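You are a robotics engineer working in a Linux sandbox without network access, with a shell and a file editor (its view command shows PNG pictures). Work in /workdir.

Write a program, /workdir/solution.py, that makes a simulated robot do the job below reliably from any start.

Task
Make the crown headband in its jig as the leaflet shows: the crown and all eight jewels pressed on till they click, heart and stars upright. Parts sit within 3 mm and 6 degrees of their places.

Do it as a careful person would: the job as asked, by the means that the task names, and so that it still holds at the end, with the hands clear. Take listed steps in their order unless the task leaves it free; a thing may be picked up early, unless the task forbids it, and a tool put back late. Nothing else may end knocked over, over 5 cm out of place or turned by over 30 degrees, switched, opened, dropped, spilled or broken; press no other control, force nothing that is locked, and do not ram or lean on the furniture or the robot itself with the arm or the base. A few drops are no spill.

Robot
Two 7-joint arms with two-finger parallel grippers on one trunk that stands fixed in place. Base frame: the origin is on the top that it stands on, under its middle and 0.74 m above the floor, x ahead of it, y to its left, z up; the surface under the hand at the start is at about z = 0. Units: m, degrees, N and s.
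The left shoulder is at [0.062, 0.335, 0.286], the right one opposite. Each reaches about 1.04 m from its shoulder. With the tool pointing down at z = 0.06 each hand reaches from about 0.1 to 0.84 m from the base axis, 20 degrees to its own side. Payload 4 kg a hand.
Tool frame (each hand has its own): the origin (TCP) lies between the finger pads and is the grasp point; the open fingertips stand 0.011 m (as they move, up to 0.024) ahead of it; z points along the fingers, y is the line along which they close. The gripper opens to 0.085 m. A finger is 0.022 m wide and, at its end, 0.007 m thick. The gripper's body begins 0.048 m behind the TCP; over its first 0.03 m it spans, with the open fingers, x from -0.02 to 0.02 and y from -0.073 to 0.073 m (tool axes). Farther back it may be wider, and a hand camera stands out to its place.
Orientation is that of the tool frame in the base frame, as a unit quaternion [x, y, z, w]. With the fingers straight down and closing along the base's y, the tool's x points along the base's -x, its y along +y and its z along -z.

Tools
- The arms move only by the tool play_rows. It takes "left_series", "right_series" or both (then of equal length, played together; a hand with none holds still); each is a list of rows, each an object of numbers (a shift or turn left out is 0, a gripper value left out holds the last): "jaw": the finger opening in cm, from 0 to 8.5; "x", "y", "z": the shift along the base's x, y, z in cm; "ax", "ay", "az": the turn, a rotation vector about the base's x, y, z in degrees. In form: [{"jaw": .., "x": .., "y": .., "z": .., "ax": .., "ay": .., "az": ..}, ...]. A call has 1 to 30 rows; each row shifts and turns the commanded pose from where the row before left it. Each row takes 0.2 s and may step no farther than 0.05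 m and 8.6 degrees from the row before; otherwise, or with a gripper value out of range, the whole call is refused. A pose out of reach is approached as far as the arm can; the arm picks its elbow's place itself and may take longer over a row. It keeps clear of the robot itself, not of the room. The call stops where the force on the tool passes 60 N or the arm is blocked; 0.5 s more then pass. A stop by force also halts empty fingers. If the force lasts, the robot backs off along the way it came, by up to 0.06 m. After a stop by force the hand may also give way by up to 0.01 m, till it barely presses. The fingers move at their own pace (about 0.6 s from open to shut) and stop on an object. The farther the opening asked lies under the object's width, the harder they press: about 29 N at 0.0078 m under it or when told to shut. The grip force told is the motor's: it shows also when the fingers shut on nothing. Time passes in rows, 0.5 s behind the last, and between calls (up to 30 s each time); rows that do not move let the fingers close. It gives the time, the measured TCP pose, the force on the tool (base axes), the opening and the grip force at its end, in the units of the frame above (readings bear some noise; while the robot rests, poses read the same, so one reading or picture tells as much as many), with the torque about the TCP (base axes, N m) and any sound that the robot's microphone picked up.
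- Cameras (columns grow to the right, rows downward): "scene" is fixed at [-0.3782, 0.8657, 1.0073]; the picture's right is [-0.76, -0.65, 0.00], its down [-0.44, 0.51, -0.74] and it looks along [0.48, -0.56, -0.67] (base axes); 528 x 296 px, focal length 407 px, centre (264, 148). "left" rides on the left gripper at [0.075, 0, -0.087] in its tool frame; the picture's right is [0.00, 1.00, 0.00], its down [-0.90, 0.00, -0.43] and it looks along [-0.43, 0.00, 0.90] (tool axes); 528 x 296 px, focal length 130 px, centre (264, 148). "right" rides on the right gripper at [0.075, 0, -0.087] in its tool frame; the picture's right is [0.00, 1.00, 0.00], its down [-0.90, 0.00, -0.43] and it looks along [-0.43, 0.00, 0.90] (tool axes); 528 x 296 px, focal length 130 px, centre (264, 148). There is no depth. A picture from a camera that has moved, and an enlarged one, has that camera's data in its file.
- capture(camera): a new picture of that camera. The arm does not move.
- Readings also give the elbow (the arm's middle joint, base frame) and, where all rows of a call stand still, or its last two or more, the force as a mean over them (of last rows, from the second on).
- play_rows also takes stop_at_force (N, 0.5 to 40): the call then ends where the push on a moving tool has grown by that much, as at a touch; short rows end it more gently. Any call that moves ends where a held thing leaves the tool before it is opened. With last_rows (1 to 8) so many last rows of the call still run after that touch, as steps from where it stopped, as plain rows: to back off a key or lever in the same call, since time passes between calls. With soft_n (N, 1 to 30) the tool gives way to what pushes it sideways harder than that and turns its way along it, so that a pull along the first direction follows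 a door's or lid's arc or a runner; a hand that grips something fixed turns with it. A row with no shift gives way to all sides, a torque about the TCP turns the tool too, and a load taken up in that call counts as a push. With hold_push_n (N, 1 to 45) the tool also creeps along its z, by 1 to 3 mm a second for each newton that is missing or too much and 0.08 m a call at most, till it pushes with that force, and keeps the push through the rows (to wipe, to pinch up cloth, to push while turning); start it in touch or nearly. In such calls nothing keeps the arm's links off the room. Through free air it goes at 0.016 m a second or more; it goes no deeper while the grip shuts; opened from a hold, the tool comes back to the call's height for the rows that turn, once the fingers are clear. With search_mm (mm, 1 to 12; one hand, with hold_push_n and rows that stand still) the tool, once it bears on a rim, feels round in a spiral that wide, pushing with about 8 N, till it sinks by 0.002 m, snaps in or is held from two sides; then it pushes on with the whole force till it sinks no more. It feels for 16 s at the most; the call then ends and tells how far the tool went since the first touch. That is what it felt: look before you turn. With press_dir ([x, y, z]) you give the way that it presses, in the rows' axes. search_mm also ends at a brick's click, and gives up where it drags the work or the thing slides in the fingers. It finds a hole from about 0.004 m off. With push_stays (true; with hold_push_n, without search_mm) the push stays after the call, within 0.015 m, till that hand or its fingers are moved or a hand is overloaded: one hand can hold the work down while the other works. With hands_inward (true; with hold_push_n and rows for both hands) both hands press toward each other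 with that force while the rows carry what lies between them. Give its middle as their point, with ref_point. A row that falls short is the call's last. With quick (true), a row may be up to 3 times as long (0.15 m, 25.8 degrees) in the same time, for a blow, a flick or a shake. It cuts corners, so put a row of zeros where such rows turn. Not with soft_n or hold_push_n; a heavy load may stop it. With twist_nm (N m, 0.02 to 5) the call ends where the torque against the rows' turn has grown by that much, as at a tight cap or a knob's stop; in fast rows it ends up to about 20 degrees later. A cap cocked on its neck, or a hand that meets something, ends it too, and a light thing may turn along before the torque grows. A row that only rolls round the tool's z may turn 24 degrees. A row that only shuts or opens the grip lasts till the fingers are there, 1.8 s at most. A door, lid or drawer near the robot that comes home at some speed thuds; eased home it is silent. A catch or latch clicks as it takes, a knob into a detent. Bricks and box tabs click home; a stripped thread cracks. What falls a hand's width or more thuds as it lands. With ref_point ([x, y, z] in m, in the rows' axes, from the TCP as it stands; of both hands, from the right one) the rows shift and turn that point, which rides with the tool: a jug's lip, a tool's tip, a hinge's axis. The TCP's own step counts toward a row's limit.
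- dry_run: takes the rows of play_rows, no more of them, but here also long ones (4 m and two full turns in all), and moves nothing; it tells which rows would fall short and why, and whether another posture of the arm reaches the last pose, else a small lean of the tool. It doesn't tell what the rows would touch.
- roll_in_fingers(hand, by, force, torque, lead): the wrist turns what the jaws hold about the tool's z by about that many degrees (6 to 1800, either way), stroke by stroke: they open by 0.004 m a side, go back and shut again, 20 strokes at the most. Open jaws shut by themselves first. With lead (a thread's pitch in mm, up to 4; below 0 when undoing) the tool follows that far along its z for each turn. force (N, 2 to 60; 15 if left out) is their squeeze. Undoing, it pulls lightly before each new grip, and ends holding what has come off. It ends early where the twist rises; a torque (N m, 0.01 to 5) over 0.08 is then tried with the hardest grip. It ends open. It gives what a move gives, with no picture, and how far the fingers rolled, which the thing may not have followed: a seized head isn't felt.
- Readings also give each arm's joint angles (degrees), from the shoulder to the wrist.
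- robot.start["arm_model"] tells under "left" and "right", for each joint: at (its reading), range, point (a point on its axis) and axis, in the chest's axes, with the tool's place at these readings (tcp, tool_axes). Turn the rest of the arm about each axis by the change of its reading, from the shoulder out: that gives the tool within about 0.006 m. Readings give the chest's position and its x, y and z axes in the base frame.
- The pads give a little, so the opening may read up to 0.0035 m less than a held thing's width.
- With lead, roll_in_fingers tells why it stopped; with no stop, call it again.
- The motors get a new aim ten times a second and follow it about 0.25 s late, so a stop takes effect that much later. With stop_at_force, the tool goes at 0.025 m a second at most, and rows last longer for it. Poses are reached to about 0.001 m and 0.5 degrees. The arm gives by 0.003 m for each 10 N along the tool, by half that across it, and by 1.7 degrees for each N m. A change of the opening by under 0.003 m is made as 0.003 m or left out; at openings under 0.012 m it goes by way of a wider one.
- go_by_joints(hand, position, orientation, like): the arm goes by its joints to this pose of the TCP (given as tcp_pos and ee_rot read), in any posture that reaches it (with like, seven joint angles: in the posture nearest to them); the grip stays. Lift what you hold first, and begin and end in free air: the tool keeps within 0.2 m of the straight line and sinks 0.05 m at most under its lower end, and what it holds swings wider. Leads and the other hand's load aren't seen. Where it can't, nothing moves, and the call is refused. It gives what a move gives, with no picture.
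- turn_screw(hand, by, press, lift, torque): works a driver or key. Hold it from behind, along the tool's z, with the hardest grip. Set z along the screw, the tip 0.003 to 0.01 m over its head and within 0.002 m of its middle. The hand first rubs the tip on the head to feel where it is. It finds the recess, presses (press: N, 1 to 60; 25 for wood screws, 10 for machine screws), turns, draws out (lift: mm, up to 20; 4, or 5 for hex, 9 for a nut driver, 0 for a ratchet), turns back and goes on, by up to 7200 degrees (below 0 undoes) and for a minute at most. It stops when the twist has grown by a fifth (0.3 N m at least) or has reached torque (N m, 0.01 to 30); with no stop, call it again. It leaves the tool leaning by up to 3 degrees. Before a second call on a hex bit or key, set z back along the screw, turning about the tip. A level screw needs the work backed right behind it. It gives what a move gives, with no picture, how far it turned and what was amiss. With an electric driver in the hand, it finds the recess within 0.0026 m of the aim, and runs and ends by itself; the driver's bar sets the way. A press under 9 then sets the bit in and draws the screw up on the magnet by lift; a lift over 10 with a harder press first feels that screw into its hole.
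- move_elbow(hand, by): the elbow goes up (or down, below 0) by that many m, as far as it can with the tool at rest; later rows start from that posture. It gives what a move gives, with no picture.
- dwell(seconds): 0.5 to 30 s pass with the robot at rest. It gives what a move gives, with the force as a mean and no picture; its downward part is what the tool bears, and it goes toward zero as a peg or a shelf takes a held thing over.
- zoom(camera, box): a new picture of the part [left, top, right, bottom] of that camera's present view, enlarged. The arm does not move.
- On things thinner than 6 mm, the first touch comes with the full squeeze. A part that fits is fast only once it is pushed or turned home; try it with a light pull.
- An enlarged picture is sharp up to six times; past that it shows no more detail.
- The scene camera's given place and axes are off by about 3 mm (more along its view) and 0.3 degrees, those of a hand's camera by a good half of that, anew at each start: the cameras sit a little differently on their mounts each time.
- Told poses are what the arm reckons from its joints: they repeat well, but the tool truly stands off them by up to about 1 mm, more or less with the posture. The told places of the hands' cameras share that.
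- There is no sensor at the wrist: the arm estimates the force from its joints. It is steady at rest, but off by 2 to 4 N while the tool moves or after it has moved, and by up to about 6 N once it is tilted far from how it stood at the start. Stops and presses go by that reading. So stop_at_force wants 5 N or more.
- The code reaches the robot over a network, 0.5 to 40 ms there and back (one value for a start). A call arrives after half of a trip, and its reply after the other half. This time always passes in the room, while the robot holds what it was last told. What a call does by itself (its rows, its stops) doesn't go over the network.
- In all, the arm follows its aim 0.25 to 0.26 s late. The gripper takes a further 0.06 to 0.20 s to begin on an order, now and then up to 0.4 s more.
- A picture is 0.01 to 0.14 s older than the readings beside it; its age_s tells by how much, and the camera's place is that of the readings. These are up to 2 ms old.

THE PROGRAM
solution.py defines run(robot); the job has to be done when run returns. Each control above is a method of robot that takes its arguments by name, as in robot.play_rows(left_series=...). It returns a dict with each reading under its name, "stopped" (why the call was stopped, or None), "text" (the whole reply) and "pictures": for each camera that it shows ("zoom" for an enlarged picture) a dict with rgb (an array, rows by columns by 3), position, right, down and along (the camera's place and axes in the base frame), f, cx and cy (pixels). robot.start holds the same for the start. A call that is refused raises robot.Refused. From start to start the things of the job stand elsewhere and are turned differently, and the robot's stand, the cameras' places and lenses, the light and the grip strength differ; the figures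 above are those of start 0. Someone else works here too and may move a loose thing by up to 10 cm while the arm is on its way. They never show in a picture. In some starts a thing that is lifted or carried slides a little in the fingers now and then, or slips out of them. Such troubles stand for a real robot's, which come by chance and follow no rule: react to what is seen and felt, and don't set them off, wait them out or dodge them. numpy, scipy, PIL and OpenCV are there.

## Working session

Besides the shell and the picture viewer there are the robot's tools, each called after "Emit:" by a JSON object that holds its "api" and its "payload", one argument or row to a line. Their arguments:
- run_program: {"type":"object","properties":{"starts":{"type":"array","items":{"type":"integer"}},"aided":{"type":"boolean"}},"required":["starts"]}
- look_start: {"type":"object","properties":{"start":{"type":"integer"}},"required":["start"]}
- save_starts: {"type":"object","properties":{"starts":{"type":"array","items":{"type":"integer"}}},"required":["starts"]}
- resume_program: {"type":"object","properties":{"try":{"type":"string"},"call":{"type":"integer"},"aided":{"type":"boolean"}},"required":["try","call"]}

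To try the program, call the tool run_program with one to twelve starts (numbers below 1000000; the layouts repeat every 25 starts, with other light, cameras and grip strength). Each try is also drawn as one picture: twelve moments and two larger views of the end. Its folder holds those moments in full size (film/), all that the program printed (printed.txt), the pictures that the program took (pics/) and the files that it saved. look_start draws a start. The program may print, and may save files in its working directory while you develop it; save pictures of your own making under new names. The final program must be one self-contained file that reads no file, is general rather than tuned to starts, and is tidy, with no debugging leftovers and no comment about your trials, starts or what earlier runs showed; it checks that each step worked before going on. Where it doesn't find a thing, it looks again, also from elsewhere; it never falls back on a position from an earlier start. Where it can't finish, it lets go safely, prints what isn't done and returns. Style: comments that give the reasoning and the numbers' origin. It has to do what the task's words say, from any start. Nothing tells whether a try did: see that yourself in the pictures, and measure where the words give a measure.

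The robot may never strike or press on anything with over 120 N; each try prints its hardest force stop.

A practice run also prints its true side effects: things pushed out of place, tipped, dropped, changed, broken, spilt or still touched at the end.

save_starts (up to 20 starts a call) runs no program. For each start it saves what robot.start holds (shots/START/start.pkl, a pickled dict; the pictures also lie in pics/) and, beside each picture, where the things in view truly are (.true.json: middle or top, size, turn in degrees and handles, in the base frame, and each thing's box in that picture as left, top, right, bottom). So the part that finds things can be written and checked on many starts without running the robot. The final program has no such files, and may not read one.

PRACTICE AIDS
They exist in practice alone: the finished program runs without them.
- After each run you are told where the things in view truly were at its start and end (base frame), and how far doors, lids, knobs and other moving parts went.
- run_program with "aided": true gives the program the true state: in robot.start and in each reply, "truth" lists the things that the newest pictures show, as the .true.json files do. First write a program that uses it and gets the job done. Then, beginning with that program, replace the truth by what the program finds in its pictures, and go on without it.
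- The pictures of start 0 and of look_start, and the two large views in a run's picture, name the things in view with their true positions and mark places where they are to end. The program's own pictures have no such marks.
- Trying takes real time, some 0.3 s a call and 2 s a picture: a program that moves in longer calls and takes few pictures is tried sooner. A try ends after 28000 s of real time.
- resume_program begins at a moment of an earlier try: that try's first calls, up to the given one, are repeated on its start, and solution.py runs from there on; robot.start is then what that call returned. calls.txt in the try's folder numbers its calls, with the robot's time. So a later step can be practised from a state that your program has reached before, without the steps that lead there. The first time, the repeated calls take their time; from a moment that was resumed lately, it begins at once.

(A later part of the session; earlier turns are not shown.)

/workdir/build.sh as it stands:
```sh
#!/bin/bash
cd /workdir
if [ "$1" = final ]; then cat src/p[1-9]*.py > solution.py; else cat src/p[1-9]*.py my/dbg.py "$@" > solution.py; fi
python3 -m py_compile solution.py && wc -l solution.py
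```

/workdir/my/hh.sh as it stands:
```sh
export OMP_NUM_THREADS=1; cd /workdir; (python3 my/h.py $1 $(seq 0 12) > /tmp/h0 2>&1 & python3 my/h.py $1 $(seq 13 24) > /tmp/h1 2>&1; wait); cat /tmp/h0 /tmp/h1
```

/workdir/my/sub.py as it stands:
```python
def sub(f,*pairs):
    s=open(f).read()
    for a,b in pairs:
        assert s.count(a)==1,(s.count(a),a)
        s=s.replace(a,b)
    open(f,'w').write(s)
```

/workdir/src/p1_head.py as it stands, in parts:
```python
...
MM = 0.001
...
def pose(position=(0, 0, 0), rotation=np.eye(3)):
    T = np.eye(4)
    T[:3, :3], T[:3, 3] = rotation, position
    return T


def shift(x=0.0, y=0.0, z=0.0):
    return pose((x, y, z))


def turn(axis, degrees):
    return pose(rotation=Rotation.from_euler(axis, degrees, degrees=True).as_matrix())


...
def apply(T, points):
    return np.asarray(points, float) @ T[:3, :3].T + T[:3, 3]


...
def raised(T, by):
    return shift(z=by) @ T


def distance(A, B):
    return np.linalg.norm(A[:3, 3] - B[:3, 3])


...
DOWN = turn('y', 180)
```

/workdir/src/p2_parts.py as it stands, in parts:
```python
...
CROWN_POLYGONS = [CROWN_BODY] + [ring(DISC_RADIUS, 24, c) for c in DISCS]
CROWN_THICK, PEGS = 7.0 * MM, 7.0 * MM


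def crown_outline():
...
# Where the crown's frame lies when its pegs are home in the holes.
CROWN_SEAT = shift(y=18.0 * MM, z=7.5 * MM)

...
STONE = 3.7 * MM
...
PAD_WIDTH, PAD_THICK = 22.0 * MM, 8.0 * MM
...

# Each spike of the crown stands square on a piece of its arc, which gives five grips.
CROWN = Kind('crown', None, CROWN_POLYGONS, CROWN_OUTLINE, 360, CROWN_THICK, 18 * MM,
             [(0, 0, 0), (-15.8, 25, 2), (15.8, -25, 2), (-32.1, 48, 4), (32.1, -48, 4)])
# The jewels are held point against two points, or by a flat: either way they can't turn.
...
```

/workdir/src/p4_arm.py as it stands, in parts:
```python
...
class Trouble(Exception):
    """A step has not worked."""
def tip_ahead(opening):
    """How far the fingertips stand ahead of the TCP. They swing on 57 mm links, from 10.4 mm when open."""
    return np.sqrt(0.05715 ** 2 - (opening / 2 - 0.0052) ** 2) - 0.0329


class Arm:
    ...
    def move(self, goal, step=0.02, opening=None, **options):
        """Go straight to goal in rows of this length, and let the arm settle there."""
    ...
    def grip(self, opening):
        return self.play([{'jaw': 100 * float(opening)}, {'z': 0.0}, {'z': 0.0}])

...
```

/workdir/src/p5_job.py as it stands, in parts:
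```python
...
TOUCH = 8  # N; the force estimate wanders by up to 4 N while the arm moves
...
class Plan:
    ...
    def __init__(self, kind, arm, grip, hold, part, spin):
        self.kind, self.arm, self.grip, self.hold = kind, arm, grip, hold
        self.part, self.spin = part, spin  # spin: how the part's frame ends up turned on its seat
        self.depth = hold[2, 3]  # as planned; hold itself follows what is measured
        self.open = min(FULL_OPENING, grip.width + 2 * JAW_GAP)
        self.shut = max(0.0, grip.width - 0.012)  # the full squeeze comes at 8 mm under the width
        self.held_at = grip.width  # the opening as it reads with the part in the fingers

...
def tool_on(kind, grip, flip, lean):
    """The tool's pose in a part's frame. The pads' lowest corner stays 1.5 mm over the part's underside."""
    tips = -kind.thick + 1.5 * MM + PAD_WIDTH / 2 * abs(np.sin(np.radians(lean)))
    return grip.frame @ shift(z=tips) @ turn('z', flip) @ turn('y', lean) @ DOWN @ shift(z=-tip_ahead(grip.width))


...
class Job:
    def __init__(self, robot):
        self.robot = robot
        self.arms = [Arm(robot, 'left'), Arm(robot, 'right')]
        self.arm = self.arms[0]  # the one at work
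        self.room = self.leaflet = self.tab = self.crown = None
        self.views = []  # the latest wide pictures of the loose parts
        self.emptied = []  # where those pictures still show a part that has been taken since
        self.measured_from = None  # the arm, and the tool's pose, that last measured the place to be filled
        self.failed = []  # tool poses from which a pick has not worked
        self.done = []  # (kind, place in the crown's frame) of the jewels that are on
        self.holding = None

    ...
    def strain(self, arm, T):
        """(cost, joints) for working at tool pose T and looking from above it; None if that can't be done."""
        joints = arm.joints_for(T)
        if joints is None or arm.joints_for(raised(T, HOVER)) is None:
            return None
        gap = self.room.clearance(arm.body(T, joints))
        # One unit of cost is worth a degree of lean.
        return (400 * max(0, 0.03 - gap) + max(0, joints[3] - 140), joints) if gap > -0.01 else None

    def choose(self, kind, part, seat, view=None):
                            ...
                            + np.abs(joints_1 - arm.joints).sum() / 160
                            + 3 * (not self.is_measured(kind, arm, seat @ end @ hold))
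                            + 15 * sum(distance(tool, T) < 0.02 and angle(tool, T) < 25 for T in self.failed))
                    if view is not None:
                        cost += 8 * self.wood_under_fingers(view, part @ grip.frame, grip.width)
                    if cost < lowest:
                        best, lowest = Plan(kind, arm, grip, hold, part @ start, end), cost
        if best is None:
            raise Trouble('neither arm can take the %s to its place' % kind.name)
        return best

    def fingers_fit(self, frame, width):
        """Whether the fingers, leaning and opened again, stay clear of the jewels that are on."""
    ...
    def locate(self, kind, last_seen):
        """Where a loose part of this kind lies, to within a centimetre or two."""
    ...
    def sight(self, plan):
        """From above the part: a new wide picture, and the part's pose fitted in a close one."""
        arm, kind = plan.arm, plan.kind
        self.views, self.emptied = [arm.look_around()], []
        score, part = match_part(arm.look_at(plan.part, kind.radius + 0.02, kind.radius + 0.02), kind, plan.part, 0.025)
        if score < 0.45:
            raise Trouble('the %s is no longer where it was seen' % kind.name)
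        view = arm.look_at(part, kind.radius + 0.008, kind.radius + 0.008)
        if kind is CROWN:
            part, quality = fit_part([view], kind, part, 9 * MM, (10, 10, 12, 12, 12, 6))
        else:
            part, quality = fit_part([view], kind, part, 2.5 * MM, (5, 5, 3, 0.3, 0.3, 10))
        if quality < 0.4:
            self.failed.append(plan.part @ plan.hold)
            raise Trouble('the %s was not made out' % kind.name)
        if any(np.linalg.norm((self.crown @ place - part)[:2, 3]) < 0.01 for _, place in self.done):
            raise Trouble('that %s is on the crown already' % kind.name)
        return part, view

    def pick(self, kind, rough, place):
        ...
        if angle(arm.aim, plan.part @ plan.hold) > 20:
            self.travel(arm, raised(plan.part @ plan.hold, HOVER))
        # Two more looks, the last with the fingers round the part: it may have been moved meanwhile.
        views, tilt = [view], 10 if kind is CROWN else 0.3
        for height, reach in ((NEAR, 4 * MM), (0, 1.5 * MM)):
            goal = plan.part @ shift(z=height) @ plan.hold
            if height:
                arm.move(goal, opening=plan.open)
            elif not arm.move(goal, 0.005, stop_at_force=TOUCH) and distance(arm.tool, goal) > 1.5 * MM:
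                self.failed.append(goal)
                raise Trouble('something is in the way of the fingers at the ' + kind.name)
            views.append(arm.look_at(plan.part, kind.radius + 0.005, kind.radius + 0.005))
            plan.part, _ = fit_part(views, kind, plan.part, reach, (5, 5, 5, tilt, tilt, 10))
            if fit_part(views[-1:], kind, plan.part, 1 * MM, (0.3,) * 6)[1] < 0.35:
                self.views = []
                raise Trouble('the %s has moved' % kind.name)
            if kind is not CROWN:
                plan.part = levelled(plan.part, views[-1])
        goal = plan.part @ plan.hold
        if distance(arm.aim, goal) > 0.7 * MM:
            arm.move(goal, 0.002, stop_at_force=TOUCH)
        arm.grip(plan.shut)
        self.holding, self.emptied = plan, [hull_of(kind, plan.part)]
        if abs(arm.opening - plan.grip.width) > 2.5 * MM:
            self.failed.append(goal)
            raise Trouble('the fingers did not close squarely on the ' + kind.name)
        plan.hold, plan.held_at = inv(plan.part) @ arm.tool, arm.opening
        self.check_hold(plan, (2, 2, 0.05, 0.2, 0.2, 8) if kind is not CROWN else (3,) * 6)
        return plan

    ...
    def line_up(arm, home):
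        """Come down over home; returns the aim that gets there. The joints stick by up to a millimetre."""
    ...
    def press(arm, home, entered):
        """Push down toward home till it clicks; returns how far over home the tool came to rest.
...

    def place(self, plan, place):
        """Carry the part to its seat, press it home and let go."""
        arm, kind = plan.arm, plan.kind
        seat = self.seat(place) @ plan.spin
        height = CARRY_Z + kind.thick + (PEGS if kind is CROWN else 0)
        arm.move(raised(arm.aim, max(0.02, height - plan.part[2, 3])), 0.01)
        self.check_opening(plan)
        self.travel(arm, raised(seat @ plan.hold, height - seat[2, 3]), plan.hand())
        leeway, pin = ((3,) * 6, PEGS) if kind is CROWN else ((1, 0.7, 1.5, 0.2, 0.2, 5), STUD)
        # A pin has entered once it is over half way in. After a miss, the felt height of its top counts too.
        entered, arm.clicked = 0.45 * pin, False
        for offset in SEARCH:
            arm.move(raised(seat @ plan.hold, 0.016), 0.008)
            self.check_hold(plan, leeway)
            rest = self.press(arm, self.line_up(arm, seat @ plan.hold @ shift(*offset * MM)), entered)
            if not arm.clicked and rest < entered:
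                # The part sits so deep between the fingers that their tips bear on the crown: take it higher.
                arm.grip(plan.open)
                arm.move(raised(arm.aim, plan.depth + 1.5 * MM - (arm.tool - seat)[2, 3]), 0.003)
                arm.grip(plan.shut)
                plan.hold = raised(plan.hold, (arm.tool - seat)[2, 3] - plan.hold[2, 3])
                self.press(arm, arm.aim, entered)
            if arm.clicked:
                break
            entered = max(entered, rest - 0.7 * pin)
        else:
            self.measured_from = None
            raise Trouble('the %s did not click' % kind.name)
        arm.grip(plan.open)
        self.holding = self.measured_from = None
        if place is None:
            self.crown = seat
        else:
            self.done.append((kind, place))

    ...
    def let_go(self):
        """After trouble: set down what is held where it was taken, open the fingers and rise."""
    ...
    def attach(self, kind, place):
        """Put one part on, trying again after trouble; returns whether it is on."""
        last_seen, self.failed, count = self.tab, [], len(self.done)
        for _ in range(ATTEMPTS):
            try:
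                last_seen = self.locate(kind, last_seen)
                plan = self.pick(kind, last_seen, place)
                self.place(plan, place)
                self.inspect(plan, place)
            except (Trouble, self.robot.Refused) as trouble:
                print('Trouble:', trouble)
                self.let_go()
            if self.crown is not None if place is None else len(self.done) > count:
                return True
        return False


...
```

```bash
cd /workdir && cat > /tmp/e.py <<'EOF'
import sys; sys.path.insert(0,'my')
from sub import sub
sub('src/p5_job.py',
("""            rest = self.press(arm, self.line_up(arm, seat @ plan.hold @ shift(*offset * MM)), entered)
            if not arm.clicked and rest < entered:
                # The part sits so deep between the fingers that their tips bear on the crown: take it higher.
                arm.grip(plan.open)
                arm.move(raised(arm.aim, plan.depth + 1.5 * MM - (arm.tool - seat)[2, 3]), 0.003)
                arm.grip(plan.shut)
                plan.hold = raised(plan.hold, (arm.tool - seat)[2, 3] - plan.hold[2, 3])
                self.press(arm, arm.aim, entered)
            if arm.clicked:
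                break
            entered = max(entered, rest - 0.7 * pin)
        else:
            self.measured_from = None
            raise Trouble('the %s did not click' % kind.name)
        arm.grip(plan.open)
        self.holding = self.measured_from = None
""","""            rest = self.press(arm, self.line_up(arm, seat @ plan.hold @ shift(*offset * MM)), entered)
            self.measured_from = None
            if arm.clicked or rest < entered:
                break
            entered = max(entered, rest - 0.7 * pin)
        else:
            raise Trouble('the %s does not go into its place' % kind.name)
        arm.grip(plan.open)
        self.holding = None
        if not arm.clicked:
            self.push_on_top(arm, apply(seat, BETWEEN_PEGS if kind is CROWN else (0, 0, STONE)))
        if not arm.clicked:
            self.views = []
            raise Trouble('the %s did not click' % kind.name)
"""),
("""    def place(self, plan, place):
""","""    def push_on_top(self, arm, spot):
        \"\"\"A part that has entered but gave way in the grip is pushed home with the shut fingertips.\"\"\"
        # If the tool leans by 3 degrees or more, the lower edge of the tips has to do the pushing.
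        edge = np.clip(20 * arm.aim[2, 0], -1, 1) * (PAD_WIDTH / 2 - 1 * MM)
        home = pose(spot, arm.aim[:3, :3]) @ shift(edge, 0, -tip_ahead(0))
        arm.move(raised(arm.aim, 0.035), 0.01)
        arm.grip(0)
        arm.move(raised(home, 0.01), 0.01)
        self.press(arm, home, np.inf)

    def place(self, plan, place):
"""),
("        self.depth = hold[2, 3]  # as planned; hold itself follows what is measured\n",""),
("""    return grip.frame @ shift(z=tips) @ turn('z', flip) @ turn('y', lean) @ DOWN @ shift(z=-tip_ahead(grip.width))
""","""    # The crown is thin and one pad meets it in a single point, so that corner comes nearer to the point.
    beside = -lean / 5 * MM * (kind is CROWN)
    return grip.frame @ turn('z', flip) @ shift(beside, 0, tips) @ turn('y', lean) @ DOWN @ shift(z=-tip_ahead(grip.width))
"""),
("""        return (400 * max(0, 0.03 - gap) + max(0, joints[3] - 140), joints) if gap > -0.01 else None
""","""        cost = 400 * max(0, 0.03 - gap) + 600 * max(0, 0.02 - gap) + max(0, joints[3] - 140)
        return (cost, joints) if gap > -0.01 else None
"""),
("""        self.failed = []  # tool poses from which a pick has not worked
""","""        self.plan = None  # the latest one
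        self.failed = []  # the tool's poses at the pick in plans that have not worked
"""),
("""            raise Trouble('neither arm can take the %s to its place' % kind.name)
        return best
""","""            raise Trouble('neither arm can take the %s to its place' % kind.name)
        self.plan = best
        return best
"""),
("""            self.failed.append(plan.part @ plan.hold)
            raise Trouble('the %s was not made out' % kind.name)""","""            raise Trouble('the %s was not made out' % kind.name)"""),
("""            elif not arm.move(goal, 0.005, stop_at_force=TOUCH) and distance(arm.tool, goal) > 1.5 * MM:
                self.failed.append(goal)
                raise Trouble('something is in the way of the fingers at the ' + kind.name)
""","""            else:
                free = arm.move(goal, 0.005, stop_at_force=TOUCH)
                if distance(arm.tool, goal) > (3 if free else 1.5) * MM:
                    raise Trouble('something is in the way of the hand at the ' + kind.name)
"""),
("""            self.failed.append(goal)
            raise Trouble('the fingers did not""","""            raise Trouble('the fingers did not"""),
("""            try:
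                last_seen = self.locate(kind, last_seen)
""","""            try:
                self.plan = None
                last_seen = self.locate(kind, last_seen)
"""),
("""                print('Trouble:', trouble)
                self.let_go()
""","""                print('Trouble:', trouble)
                if self.plan:
                    self.failed.append(self.plan.part @ self.plan.hold)
                self.let_go()
"""),
)
sub('src/p2_parts.py',
("CROWN_THICK, PEGS = 7.0 * MM, 7.0 * MM\n","CROWN_THICK, PEGS = 7.0 * MM, 7.0 * MM\nBETWEEN_PEGS = (0, -18.0 * MM, 0)\n"),
("CROWN_SEAT = shift(y=18.0 * MM, z=7.5 * MM)","CROWN_SEAT = shift(y=-BETWEEN_PEGS[1], z=7.5 * MM)"),
("""# Each spike of the crown stands square on a piece of its arc, which gives five grips.
""","""# Each spike of the crown stands square on a piece of its arc, which gives five grips. The outer
# ones cost more: the crown tends to pivot in them when it is pressed.
"""),
("[(0, 0, 0), (-15.8, 25, 2), (15.8, -25, 2), (-32.1, 48, 4), (32.1, -48, 4)]","[(0, 0, 0), (-15.8, 25, 3), (15.8, -25, 3), (-32.1, 48, 8), (32.1, -48, 8)]"))
EOF
python3 /tmp/e.py && ./build.sh && bash my/hh.sh 0 | cut -c1-200
```

```text
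1368 solution.py
0 r1/12/45 r0/0/39 r0/0/45 r0/6/40 r0/0/42 r0/3/52 r0/0/36 r0/0/53 r0/0/43 {'gap': 0.035, 'arms': 0.153, 'carry': 0.083}
1 l0/0/38 r0/3/53 r0/6/49 r0/0/54 r0/0/49 r0/0/50 r0/0/58 r0/3/42 r0/0/62 {'gap': 0.029, 'arms': 0.191, 'carry': 0.082}
2 r0/0/42 l0/0/44 l0/0/55 l0/3/28 l0/0/48 l0/0/43 l0/0/43 l0/3/47 l0/0/39 {'gap': 0.026, 'arms': 0.136, 'carry': 0.083}
3 r0/0/36 l0/0/40 l0/0/47 l0/0/25 l0/0/39 l0/0/40 l0/0/49 l0/3/45 l0/0/26 {'gap': 0.025, 'arms': 0.149, 'carry': 0.081}
4 l0/0/40 r0/3/52 r0/6/50 r0/0/53 r0/0/33 r0/0/38 r0/0/50 r0/3/34 r0/0/62 {'gap': 0.036, 'arms': 0.211, 'detour': 1.0, 'carry': 0.082}
5 l2/0/20 r0/3/55 r0/6/60 r0/0/50 r0/0/36 r0/0/47 r0/0/49 r0/3/47 r0/0/62 {'gap': 0.019, 'arms': 0.146, 'detour': 2.0, 'carry': 0.082}
6 r0/0/46 l0/0/36 l0/0/46 l0/0/46 l0/0/37 l0/0/45 l0/0/45 r0/0/39 l0/0/43 {'gap': 0.031, 'arms': 0.158, 'carry': 0.081}
7 l0/0/31 r0/3/54 r0/6/54 r0/0/54 r0/0/49 r0/0/51 r0/0/61 r0/3/44 r0/0/63 {'gap': 0.025, 'arms': 0.17, 'detour': 1.0, 'carry': 0.082}
8 l0/0/35 r0/3/48 r0/6/49 r0/0/46 r0/0/41 r0/0/43 r0/0/57 r0/3/37 r0/0/59 {'gap': 0.027, 'arms': 0.193, 'detour': 1.0, 'carry': 0.082}
9 l2/0/29 r0/3/57 r0/6/62 r0/0/50 r0/0/38 r0/0/47 r0/0/52 r0/3/51 r0/0/62 {'gap': 0.034, 'arms': 0.179, 'detour': 3.0, 'carry': 0.082}
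10 l0/0/20 r0/3/54 r0/6/59 r0/0/47 r0/0/57 r0/0/49 r0/0/61 r0/3/48 r0/0/60 {'gap': 0.03, 'arms': 0.224, 'detour': 1.0, 'carry': 0.082}
11 l0/0/25 r0/3/47 r0/6/53 r0/0/42 r0/0/46 r0/0/36 r0/0/34 r0/3/37 r0/0/47 {'gap': 0.03, 'arms': 0.16, 'detour': 2.0, 'carry': 0.082}
12 l2/0/36 r0/3/56 r0/6/54 r0/0/56 r0/0/53 r0/0/52 r0/0/61 r0/3/46 r0/0/64 {'gap': 0.032, 'arms': 0.192, 'carry': 0.082}
13 l2/0/38 r1/6/56 r0/12/57 r0/9/48 r0/0/57 r0/3/50 r0/0/63 r0/6/45 r0/0/63 {'gap': 0.031, 'arms': 0.203, 'carry': 0.082}
14 l0/0/3 r0/3/46 r0/6/44 r0/0/47 r0/0/38 r0/0/43 r0/0/53 r0/3/37 r0/0/58 {'gap': 0.002, 'arms': 0.164, 'carry': 0.082}
15 l0/0/35 r0/3/51 r0/6/52 r0/0/49 r0/0/40 r0/0/47 r0/0/59 r0/3/41 r0/0/61 {'gap': 0.028, 'arms': 0.18, 'detour': 2.0, 'carry': 0.082}
16 r0/0/40 l0/0/44 l0/0/49 l0/3/33 l0/0/41 l0/0/36 l0/0/51 l0/3/42 l0/0/20 {'gap': 0.03, 'arms': 0.172, 'carry': 0.081}
17 r0/0/41 l0/0/50 l0/0/54 l0/0/24 l0/0/61 l0/0/65 l0/0/51 l0/0/66 l0/0/49 {'gap': 0.023, 'arms': 0.126, 'carry': 0.083}
18 l0/3/14 r0/3/57 r0/6/57 r0/0/55 r0/0/51 r0/0/53 r0/0/63 r0/3/48 r0/0/65 {'gap': 0.013, 'arms': 0.175, 'detour': 1.0, 'carry': 0.082}
19 l0/0/45 r0/3/54 r0/6/58 r0/0/50 r0/0/55 r0/0/49 r0/0/61 r0/3/46 r0/0/62 {'gap': 0.035, 'arms': 0.21, 'detour': 1.0, 'carry': 0.082}
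20 l0/0/33 r0/3/48 r0/6/44 r0/0/51 r0/0/34 r0/0/45 r0/0/40 r0/3/36 r0/0/50 {'gap': 0.025, 'arms': 0.144, 'carry': 0.126}
21 l0/0/35 r0/3/53 r0/6/58 r0/0/47 r0/0/54 r0/0/48 r0/0/60 r0/3/45 r0/0/60 {'gap': 0.028, 'arms': 0.144, 'carry': 0.082}
22 l0/0/39 r0/3/45 r0/6/39 r0/0/49 r0/0/40 r0/0/42 r0/0/51 r0/3/39 r0/0/57 {'gap': 0.035, 'arms': 0.211, 'carry': 0.082}
23 l0/0/46 r0/3/61 r0/6/65 r0/0/56 r0/0/63 r0/0/57 r0/0/66 r0/3/56 r0/0/65 {'gap': 0.036, 'arms': 0.223, 'carry': 0.082}
24 l0/0/20 r0/3/54 r0/6/54 r0/0/51 r0/0/50 r0/0/49 r0/0/61 r0/3/44 r0/0/62 {'gap': 0.019, 'arms': 0.149, 'detour': 1.0, 'carry': 0.082}
```

Emit:
{"api": "run_program", "payload": {
  "starts": [105,109,112,113,114,115,116,117,118,119,120,121]
}}

```text
start 105: the program ran to its end; ended at 513 s after 454 calls; force stops 0; side effects: none; picture: runs/023_start105/film.png
truly, at the start (base frame, m): gold crown middle [0.095, -0.177, 0.017], turned 137.0 degrees; red heart jewel middle [0.353, -0.561, 0.01], turned -16.0 degrees; blue star jewel middle [0.35, -0.489, 0.01], turned -27.0 degrees; blue star jewel middle [0.359, -0.63, 0.01], turned -61.0 degrees; green round jewel middle [0.283, -0.565, 0.01], turned -41.0 degrees; pink round jewel middle [0.391, -0.593, 0.01], turned -32.0 degrees; purple round jewel middle [0.387, -0.523, 0.01], turned -41.0 degrees; pink round jewel middle [0.321, -0.598, 0.01], turned -21.0 degrees; green round jewel middle [0.424, -0.556, 0.01], turned -41.0 degrees; leaflet middle [0.497, -0.171, 0.133], turned -43.0 degrees; jewel tray middle [0.354, -0.56, 0.005], turned -41.0 degrees
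truly, at the end (base frame, m): gold crown middle [0.304, -0.266, 0.023], turned -46.0 degrees; red heart jewel middle [0.296, -0.274, 0.033], turned -47.0 degrees; blue star jewel middle [0.311, -0.3, 0.033], turned 27.0 degrees; blue star jewel middle [0.269, -0.256, 0.033], turned 25.0 degrees; green round jewel middle [0.349, -0.306, 0.033], turned 24.0 degrees; pink round jewel middle [0.298, -0.228, 0.033], turned 26.0 degrees; purple round jewel middle [0.329, -0.242, 0.033], turned -10.0 degrees; pink round jewel middle [0.342, -0.274, 0.033], turned 25.0 degrees; green round jewel middle [0.265, -0.22, 0.033], turned 27.0 degrees; pink headband middle [0.247, -0.321, 0.016], turned -46.0 degrees; leaflet middle [0.497, -0.171, 0.133], turned -43.0 degrees; jewel tray middle [0.354, -0.56, 0.005], turned -41.0 degrees
Trouble: the crown is no longer where it was seen
Trouble: no clear way for the left arm
Trouble: the crown is no longer where it was seen
Trouble: no clear way for the left arm
Trouble: it found no way there; nothing moved
Trouble: it found no way there; nothing moved
The crown and all eight jewels have clicked into their places.

start 109: the program ran to its end; ended at 420 s after 375 calls; force stops 0; side effects: none; picture: runs/023_start109/film.png
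truly, at the start (base frame, m): gold crown middle [0.113, -0.138, 0.019], turned 122.0 degrees; red heart jewel middle [0.364, -0.524, 0.01], turned 7.0 degrees; blue star jewel middle [0.332, -0.459, 0.01], turned -4.0 degrees; blue star jewel middle [0.397, -0.585, 0.01], turned -38.0 degrees; green round jewel middle [0.301, -0.555, 0.01], turned -18.0 degrees; pink round jewel middle [0.412, -0.538, 0.01], turned -9.0 degrees; purple round jewel middle [0.38, -0.475, 0.01], turned -18.0 degrees; pink round jewel middle [0.349, -0.571, 0.01], turned 2.0 degrees; green round jewel middle [0.427, -0.491, 0.01], turned -18.0 degrees; leaflet middle [0.356, -0.063, 0.133], turned -40.0 degrees; jewel tray middle [0.364, -0.523, 0.005], turned -18.0 degrees; pink headband middle [0.246, -0.32, 0.016], turned -45.0 degrees
truly, at the end (base frame, m): gold crown middle [0.306, -0.268, 0.023], turned -48.0 degrees; red heart jewel middle [0.298, -0.275, 0.033], turned -47.0 degrees; blue star jewel middle [0.311, -0.302, 0.033], turned 26.0 degrees; blue star jewel middle [0.271, -0.257, 0.033], turned 23.0 degrees; green round jewel middle [0.268, -0.221, 0.033], turned 62.0 degrees; pink round jewel middle [0.344, -0.277, 0.033], turned 24.0 degrees; purple round jewel middle [0.332, -0.244, 0.033], turned 22.0 degrees; pink round jewel middle [0.301, -0.229, 0.033], turned 60.0 degrees; green round jewel middle [0.349, -0.31, 0.033], turned 22.0 degrees; pink headband middle [0.247, -0.321, 0.016], turned -48.0 degrees; leaflet middle [0.356, -0.063, 0.133], turned -40.0 degrees; jewel tray middle [0.364, -0.523, 0.005], turned -18.0 degrees
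The crown and all eight jewels have clicked into their places.

start 112: the program ran to its end; ended at 354 s after 345 calls; force stops 0; side effects: none; picture: runs/023_start112/film.png
truly, at the start (base frame, m): gold crown middle [0.139, -0.175, 0.013], turned -141.0 degrees; red heart jewel middle [0.387, -0.5, 0.01], turned -41.0 degrees; blue star jewel middle [0.414, -0.432, 0.01], turned -52.0 degrees; blue star jewel middle [0.364, -0.565, 0.01], turned -86.0 degrees; green round jewel middle [0.322, -0.474, 0.01], turned -66.0 degrees; pink round jewel middle [0.409, -0.545, 0.01], turned -57.0 degrees; purple round jewel middle [0.434, -0.479, 0.01], turned -66.0 degrees; pink round jewel middle [0.343, -0.52, 0.01], turned -46.0 degrees; green round jewel middle [0.454, -0.524, 0.01], turned -66.0 degrees; jewel tray middle [0.388, -0.499, 0.005], turned -66.0 degrees; leaflet middle [0.487, -0.059, 0.133], turned -37.0 degrees; pink headband middle [0.246, -0.32, 0.016], turned -45.0 degrees
truly, at the end (base frame, m): gold crown middle [0.305, -0.267, 0.023], turned -48.0 degrees; red heart jewel middle [0.297, -0.274, 0.033], turned -48.0 degrees; blue star jewel middle [0.27, -0.256, 0.033], turned 24.0 degrees; blue star jewel middle [0.312, -0.301, 0.033], turned -46.0 degrees; green round jewel middle [0.267, -0.22, 0.033], turned -11.0 degrees; pink round jewel middle [0.343, -0.275, 0.033], turned -10.0 degrees; purple round jewel middle [0.331, -0.243, 0.033], turned -12.0 degrees; pink round jewel middle [0.299, -0.228, 0.033], turned 25.0 degrees; green round jewel middle [0.348, -0.308, 0.033], turned -48.0 degrees; pink headband middle [0.246, -0.32, 0.016], turned -48.0 degrees; jewel tray middle [0.388, -0.499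, 0.005], turned -66.0 degrees; leaflet middle [0.487, -0.059, 0.133], turned -37.0 degrees
The crown and all eight jewels have clicked into their places.

start 113: the program ran to its end; ended at 391 s after 356 calls; force stops 0; side effects: none; picture: runs/023_start113/film.png
truly, at the start (base frame, m): gold crown middle [0.146, -0.056, 0.007], turned 82.0 degrees; red heart jewel middle [0.393, -0.477, 0.01], turned -6.0 degrees; blue star jewel middle [0.376, -0.406, 0.01], turned -17.0 degrees; blue star jewel middle [0.41, -0.543, 0.01], turned -51.0 degrees; green round jewel middle [0.324, -0.492, 0.01], turned -31.0 degrees; purple round jewel middle [0.419, -0.433, 0.01], turned -31.0 degrees; pink round jewel middle [0.367, -0.518, 0.01], turned -11.0 degrees; leaflet middle [0.48, -0.102, 0.133], turned -46.0 degrees; jewel tray middle [0.393, -0.475, 0.005], turned -31.0 degrees; pink headband middle [0.211, -0.284, 0.016], turned -45.0 degrees
truly, at the end (base frame, m): gold crown middle [0.269, -0.232, 0.023], turned -47.0 degrees; red heart jewel middle [0.261, -0.24, 0.033], turned -45.0 degrees; blue star jewel middle [0.234, -0.222, 0.033], turned 24.0 degrees; blue star jewel middle [0.275, -0.266, 0.033], turned 27.0 degrees; green round jewel middle [0.313, -0.273, 0.033], turned 25.0 degrees; pink round jewel middle [0.263, -0.194, 0.033], turned 26.0 degrees; purple round jewel middle [0.295, -0.208, 0.033], turned 25.0 degrees; pink round jewel middle [0.307, -0.24, 0.033], turned 24.0 degrees; green round jewel middle [0.231, -0.185, 0.033], turned 26.0 degrees; pink headband middle [0.211, -0.286, 0.016], turned -47.0 degrees; leaflet middle [0.48, -0.102, 0.133], turned -46.0 degrees; jewel tray middle [0.393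, -0.475, 0.005], turned -31.0 degrees
Trouble: the blue star has moved
The crown and all eight jewels have clicked into their places.

start 114: the program ran to its end; ended at 369 s after 350 calls; force stops 0; side effects: none; picture: runs/023_start114/film.png
truly, at the start (base frame, m): gold crown middle [0.07, -0.114, 0.017], turned -129.0 degrees; red heart jewel middle [0.456, -0.506, 0.01], turned -41.0 degrees; blue star jewel middle [0.483, -0.439, 0.01], turned -52.0 degrees; blue star jewel middle [0.432, -0.571, 0.01], turned -86.0 degrees; green round jewel middle [0.39, -0.48, 0.01], turned -66.0 degrees; pink round jewel middle [0.476, -0.551, 0.01], turned -57.0 degrees; pink round jewel middle [0.411, -0.525, 0.01], turned -46.0 degrees; leaflet middle [0.501, -0.163, 0.133], turned -39.0 degrees; jewel tray middle [0.456, -0.505, 0.005], turned -66.0 degrees; pink headband middle [0.246, -0.32, 0.016], turned -45.0 degrees
truly, at the end (base frame, m): gold crown middle [0.303, -0.265, 0.023], turned -46.0 degrees; red heart jewel middle [0.295, -0.272, 0.033], turned -46.0 degrees; blue star jewel middle [0.311, -0.298, 0.033], turned -44.0 degrees; blue star jewel middle [0.27, -0.255, 0.033], turned -47.0 degrees; green round jewel middle [0.348, -0.305, 0.033], turned -47.0 degrees; pink round jewel middle [0.297, -0.226, 0.033], turned -9.0 degrees; purple round jewel middle [0.329, -0.24, 0.033], turned -48.0 degrees; pink round jewel middle [0.342, -0.272, 0.033], turned -11.0 degrees; green round jewel middle [0.265, -0.218, 0.033], turned -9.0 degrees; pink headband middle [0.247, -0.319, 0.016], turned -46.0 degrees; leaflet middle [0.501, -0.163, 0.133], turned -39.0 degrees; jewel tray middle [0.456, -0.505, 0.005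], turned -66.0 degrees
Trouble: the blue star has moved
The crown and all eight jewels have clicked into their places.

start 115: the program ran to its end; ended at 380 s after 367 calls; force stops 0; side effects: none; picture: runs/023_start115/film.png
truly, at the start (base frame, m): gold crown middle [0.125, -0.153, 0.016], turned -164.0 degrees; red heart jewel middle [0.418, -0.512, 0.01], turned -24.0 degrees; blue star jewel middle [0.424, -0.439, 0.01], turned -35.0 degrees; blue star jewel middle [0.415, -0.581, 0.01], turned -69.0 degrees; green round jewel middle [0.348, -0.506, 0.01], turned -49.0 degrees; pink round jewel middle [0.451, -0.549, 0.01], turned -40.0 degrees; purple round jewel middle [0.456, -0.478, 0.01], turned -49.0 degrees; pink round jewel middle [0.381, -0.544, 0.01], turned -29.0 degrees; green round jewel middle [0.489, -0.516, 0.01], turned -49.0 degrees; leaflet middle [0.534, -0.175, 0.133], turned -35.0 degrees; jewel tray middle [0.418, -0.511, 0.005], turned -49.0 degrees; pink headband middle [0.246, -0.32, 0.016], turned -45.0 degrees
truly, at the end (base frame, m): gold crown middle [0.307, -0.27, 0.023], turned -49.0 degrees; red heart jewel middle [0.298, -0.277, 0.033], turned -48.0 degrees; blue star jewel middle [0.272, -0.258, 0.033], turned 22.0 degrees; blue star jewel middle [0.313, -0.304, 0.033], turned -47.0 degrees; green round jewel middle [0.271, -0.222, 0.033], turned 22.0 degrees; pink round jewel middle [0.303, -0.231, 0.033], turned 25.0 degrees; purple round jewel middle [0.333, -0.247, 0.033], turned -13.0 degrees; pink round jewel middle [0.344, -0.28, 0.033], turned 25.0 degrees; green round jewel middle [0.349, -0.313, 0.033], turned -14.0 degrees; pink headband middle [0.247, -0.321, 0.016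], turned -49.0 degrees; leaflet middle [0.534, -0.175, 0.133], turned -35.0 degrees; jewel tray middle [0.424, -0.515, 0.005], turned -49.0 degrees
The crown and all eight jewels have clicked into their places.

start 116: the program ran to its end; ended at 347 s after 344 calls; force stops 0; side effects: none; picture: runs/023_start116/film.png
truly, at the start (base frame, m): gold crown middle [0.233, 0.253, 0.007], turned 8.0 degrees; red heart jewel middle [0.158, -0.125, 0.01], turned -67.0 degrees; blue star jewel middle [0.212, -0.077, 0.01], turned -78.0 degrees; purple round jewel middle [0.209, -0.127, 0.01], turned -92.0 degrees; green round jewel middle [0.207, -0.177, 0.01], turned -92.0 degrees; leaflet middle [0.468, 0.145, 0.133], turned -78.0 degrees; pink headband middle [0.148, 0.1, 0.016], turned -90.0 degrees; jewel tray middle [0.159, -0.125, 0.005], turned -92.0 degrees
truly, at the end (base frame, m): gold crown middle [0.226, 0.097, 0.023], turned -92.0 degrees; red heart jewel middle [0.215, 0.097, 0.033], turned -92.0 degrees; blue star jewel middle [0.209, 0.127, 0.033], turned -90.0 degrees; blue star jewel middle [0.207, 0.067, 0.033], turned -93.0 degrees; pink round jewel middle [0.247, 0.064, 0.033], turned -56.0 degrees; purple round jewel middle [0.261, 0.095, 0.033], turned -53.0 degrees; pink round jewel middle [0.249, 0.128, 0.033], turned -20.0 degrees; green round jewel middle [0.228, 0.036, 0.033], turned -92.0 degrees; pink headband middle [0.147, 0.1, 0.016], turned -92.0 degrees; jewel tray middle [0.159, -0.125, 0.005], turned -92.0 degrees; leaflet middle [0.468, 0.145, 0.133], turned -78.0 degrees
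The crown and all eight jewels have clicked into their places.

start 117: the program ran to its end; ended at 379 s after 350 calls; force stops 0; side effects: none; picture: runs/023_start117/film.png
truly, at the start (base frame, m): gold crown middle [0.196, 0.249, 0.017], turned -125.0 degrees; red heart jewel middle [0.228, -0.286, 0.01], turned -62.0 degrees; blue star jewel middle [0.278, -0.233, 0.01], turned -73.0 degrees; blue star jewel middle [0.183, -0.339, 0.01], turned -107.0 degrees; green round jewel middle [0.177, -0.239, 0.01], turned -87.0 degrees; pink round jewel middle [0.232, -0.336, 0.01], turned -78.0 degrees; purple round jewel middle [0.279, -0.283, 0.01], turned -87.0 degrees; pink round jewel middle [0.179, -0.289, 0.01], turned -67.0 degrees; green round jewel middle [0.282, -0.333, 0.01], turned -87.0 degrees; leaflet middle [0.501, -0.073, 0.133], turned -91.0 degrees; jewel tray middle [0.229, -0.286, 0.005], turned -87.0 degrees; pink headband middle [0.148, 0.0, 0.016], turned -90.0 degrees
truly, at the end (base frame, m): gold crown middle [0.226, -0.007, 0.023], turned -94.0 degrees; red heart jewel middle [0.215, -0.006, 0.033], turned -94.0 degrees; blue star jewel middle [0.207, -0.035, 0.033], turned -93.0 degrees; blue star jewel middle [0.21, 0.023, 0.033], turned -164.0 degrees; green round jewel middle [0.226, -0.067, 0.033], turned -93.0 degrees; pink round jewel middle [0.246, -0.04, 0.033], turned -58.0 degrees; purple round jewel middle [0.261, -0.009, 0.033], turned -91.0 degrees; pink round jewel middle [0.25, 0.024, 0.033], turned -57.0 degrees; green round jewel middle [0.234, 0.053, 0.033], turned -58.0 degrees; pink headband middle [0.147, -0.002, 0.016], turned -94.0 degrees; jewel tray middle [0.229, -0.286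, 0.005], turned -87.0 degrees; leaflet middle [0.501, -0.073, 0.133], turned -91.0 degrees
The crown and all eight jewels have clicked into their places.

start 118: the program ran to its end; ended at 703 s after 517 calls; force stops 0; side effects: none; picture: runs/023_start118/film.png
truly, at the start (base frame, m): gold crown middle [0.094, -0.121, 0.018], turned 76.0 degrees; red heart jewel middle [0.392, -0.461, 0.01], turned -21.0 degrees; blue star jewel middle [0.395, -0.388, 0.01], turned -32.0 degrees; blue star jewel middle [0.391, -0.53, 0.01], turned -66.0 degrees; green round jewel middle [0.322, -0.458, 0.01], turned -46.0 degrees; pink round jewel middle [0.427, -0.496, 0.01], turned -37.0 degrees; purple round jewel middle [0.428, -0.425, 0.01], turned -46.0 degrees; pink round jewel middle [0.356, -0.494, 0.01], turned -26.0 degrees; green round jewel middle [0.463, -0.461, 0.01], turned -46.0 degrees; leaflet middle [0.468, -0.121, 0.133], turned -38.0 degrees; jewel tray middle [0.392, -0.46, 0.005], turned -46.0 degrees; pink headband middle [0.246, -0.32, 0.016], turned -45.0 degrees
truly, at the end (base frame, m): gold crown middle [0.302, -0.263, 0.023], turned -45.0 degrees; red heart jewel middle [0.294, -0.271, 0.033], turned -45.0 degrees; blue star jewel middle [0.268, -0.255, 0.033], turned -45.0 degrees; blue star jewel middle [0.311, -0.297, 0.033], turned -44.0 degrees; green round jewel middle [0.262, -0.218, 0.033], turned 28.0 degrees; pink round jewel middle [0.295, -0.225, 0.033], turned 26.0 degrees; purple round jewel middle [0.327, -0.238, 0.033], turned -10.0 degrees; pink round jewel middle [0.34, -0.27, 0.033], turned 27.0 degrees; green round jewel middle [0.348, -0.302, 0.033], turned -9.0 degrees; pink headband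 middle [0.247, -0.32, 0.016], turned -44.0 degrees; leaflet middle [0.468, -0.121, 0.133], turned -38.0 degrees; jewel tray middle [0.392, -0.46, 0.005], turned -46.0 degrees
Trouble: the hand was stopped on its way
Trouble: the red heart has moved
Trouble: the red heart has moved
Trouble: the red heart has moved
Trouble: the red heart has moved
Trouble: the red heart has moved
Trouble: the red heart has moved
The crown and all eight jewels have clicked into their places.

start 119: the program ran to its end; ended at 884 s after 620 calls; force stops 0; side effects: none; picture: runs/023_start119/film.png
truly, at the start (base frame, m): gold crown middle [0.163, -0.117, 0.008], turned 72.0 degrees; red heart jewel middle [0.38, -0.535, 0.01], turned -17.0 degrees; blue star jewel middle [0.377, -0.463, 0.01], turned -28.0 degrees; blue star jewel middle [0.385, -0.605, 0.01], turned -62.0 degrees; green round jewel middle [0.31, -0.538, 0.01], turned -42.0 degrees; pink round jewel middle [0.418, -0.568, 0.01], turned -33.0 degrees; purple round jewel middle [0.414, -0.497, 0.01], turned -42.0 degrees; pink round jewel middle [0.347, -0.572, 0.01], turned -22.0 degrees; green round jewel middle [0.451, -0.53, 0.01], turned -42.0 degrees; leaflet middle [0.439, -0.062, 0.133], turned -34.0 degrees; jewel tray middle [0.38, -0.534, 0.005], turned -42.0 degrees; pink headband middle [0.246, -0.32, 0.016], turned -45.0 degrees
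truly, at the end (base frame, m): gold crown middle [0.303, -0.267, 0.023], turned -47.0 degrees; red heart jewel middle [0.295, -0.275, 0.033], turned -47.0 degrees; blue star jewel middle [0.309, -0.301, 0.033], turned 28.0 degrees; blue star jewel middle [0.268, -0.257, 0.033], turned 25.0 degrees; green round jewel middle [0.264, -0.221, 0.033], turned 25.0 degrees; pink round jewel middle [0.341, -0.275, 0.033], turned 25.0 degrees; purple round jewel middle [0.328, -0.243, 0.033], turned -9.0 degrees; pink round jewel middle [0.297, -0.229, 0.033], turned 24.0 degrees; green round jewel middle [0.359, -0.321, 0.019], turned 84.0 degrees; pink headband middle [0.245, -0.321, 0.016], turned -47.0 degrees; leaflet middle [0.439, -0.062, 0.133], turned -34.0 degrees
Trouble: the green round jewel did not click
Trouble: no green round jewel is to be seen
Trouble: no green round jewel is to be seen
Trouble: no green round jewel is to be seen
Trouble: no green round jewel is to be seen
Trouble: no green round jewel is to be seen
Trouble: no green round jewel is to be seen
Trouble: no green round jewel is to be seen
Not done: green round jewel

start 120: the program ran to its end; ended at 369 s after 345 calls; force stops 0; side effects: none; picture: runs/023_start120/film.png
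truly, at the start (base frame, m): gold crown middle [0.136, -0.211, 0.01], turned 37.0 degrees; red heart jewel middle [0.437, -0.518, 0.01], turned -51.0 degrees; blue star jewel middle [0.475, -0.456, 0.01], turned -62.0 degrees; blue star jewel middle [0.403, -0.578, 0.01], turned -96.0 degrees; green round jewel middle [0.377, -0.481, 0.01], turned -76.0 degrees; pink round jewel middle [0.45, -0.565, 0.01], turned -67.0 degrees; purple round jewel middle [0.486, -0.505, 0.01], turned -76.0 degrees; pink round jewel middle [0.389, -0.529, 0.01], turned -56.0 degrees; green round jewel middle [0.499, -0.553, 0.01], turned -76.0 degrees; leaflet middle [0.426, -0.1, 0.133], turned -57.0 degrees; jewel tray middle [0.438, -0.517, 0.005], turned -76.0 degrees; pink headband middle [0.246, -0.32, 0.016], turned -45.0 degrees
truly, at the end (base frame, m): gold crown middle [0.304, -0.266, 0.023], turned -47.0 degrees; red heart jewel middle [0.296, -0.274, 0.033], turned -47.0 degrees; blue star jewel middle [0.312, -0.3, 0.033], turned -45.0 degrees; blue star jewel middle [0.271, -0.256, 0.033], turned -48.0 degrees; green round jewel middle [0.348, -0.307, 0.033], turned -47.0 degrees; pink round jewel middle [0.299, -0.228, 0.033], turned -10.0 degrees; purple round jewel middle [0.33, -0.242, 0.033], turned -47.0 degrees; pink round jewel middle [0.342, -0.274, 0.033], turned -11.0 degrees; green round jewel middle [0.266, -0.22, 0.033], turned -12.0 degrees; pink headband middle [0.246, -0.32, 0.016], turned -47.0 degrees; leaflet middle [0.426, -0.1, 0.133], turned -57.0 degrees; jewel tray middle [0.438, -0.517, 0.005], turned -76.0 degrees
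The crown and all eight jewels have clicked into their places.

start 121: the program ran to its end; ended at 452 s after 431 calls; force stops 0; side effects: none; picture: runs/023_start121/film.png
truly, at the start (base frame, m): gold crown middle [0.132, -0.204, 0.01], turned -152.0 degrees; red heart jewel middle [0.398, -0.53, 0.01], turned -6.0 degrees; blue star jewel middle [0.381, -0.46, 0.01], turned -17.0 degrees; blue star jewel middle [0.417, -0.597, 0.01], turned -51.0 degrees; green round jewel middle [0.33, -0.547, 0.01], turned -31.0 degrees; pink round jewel middle [0.441, -0.555, 0.01], turned -22.0 degrees; purple round jewel middle [0.424, -0.486, 0.01], turned -31.0 degrees; pink round jewel middle [0.373, -0.572, 0.01], turned -11.0 degrees; green round jewel middle [0.467, -0.512, 0.01], turned -31.0 degrees; leaflet middle [0.554, -0.197, 0.133], turned -66.0 degrees; jewel tray middle [0.398, -0.529, 0.005], turned -31.0 degrees; pink headband middle [0.246, -0.32, 0.016], turned -45.0 degrees
truly, at the end (base frame, m): gold crown middle [0.305, -0.268, 0.023], turned -47.0 degrees; red heart jewel middle [0.297, -0.275, 0.033], turned -47.0 degrees; blue star jewel middle [0.311, -0.301, 0.033], turned 27.0 degrees; blue star jewel middle [0.271, -0.257, 0.033], turned 23.0 degrees; green round jewel middle [0.349, -0.309, 0.033], turned 24.0 degrees; pink round jewel middle [0.3, -0.229, 0.033], turned 60.0 degrees; purple round jewel middle [0.331, -0.244, 0.033], turned 25.0 degrees; pink round jewel middle [0.343, -0.276, 0.033], turned 26.0 degrees; green round jewel middle [0.268, -0.221, 0.033], turned 25.0 degrees; pink headband middle [0.247, -0.321, 0.016], turned -48.0 degrees; leaflet middle [0.554, -0.197, 0.133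], turned -66.0 degrees; jewel tray middle [0.398, -0.529, 0.005], turned -31.0 degrees
Trouble: the crown has slipped in the fingers, or out of them
Trouble: the pink round jewel is no longer where it was seen
Trouble: the pink round jewel is no longer where it was seen
Trouble: the pink round jewel is no longer where it was seen
Trouble: the pink round jewel is no longer where it was seen
Trouble: the pink round jewel is no longer where it was seen
Trouble: the pink round jewel is no longer where it was seen
Trouble: the pink round jewel is no longer where it was seen
The crown and all eight jewels have clicked into their places.
```

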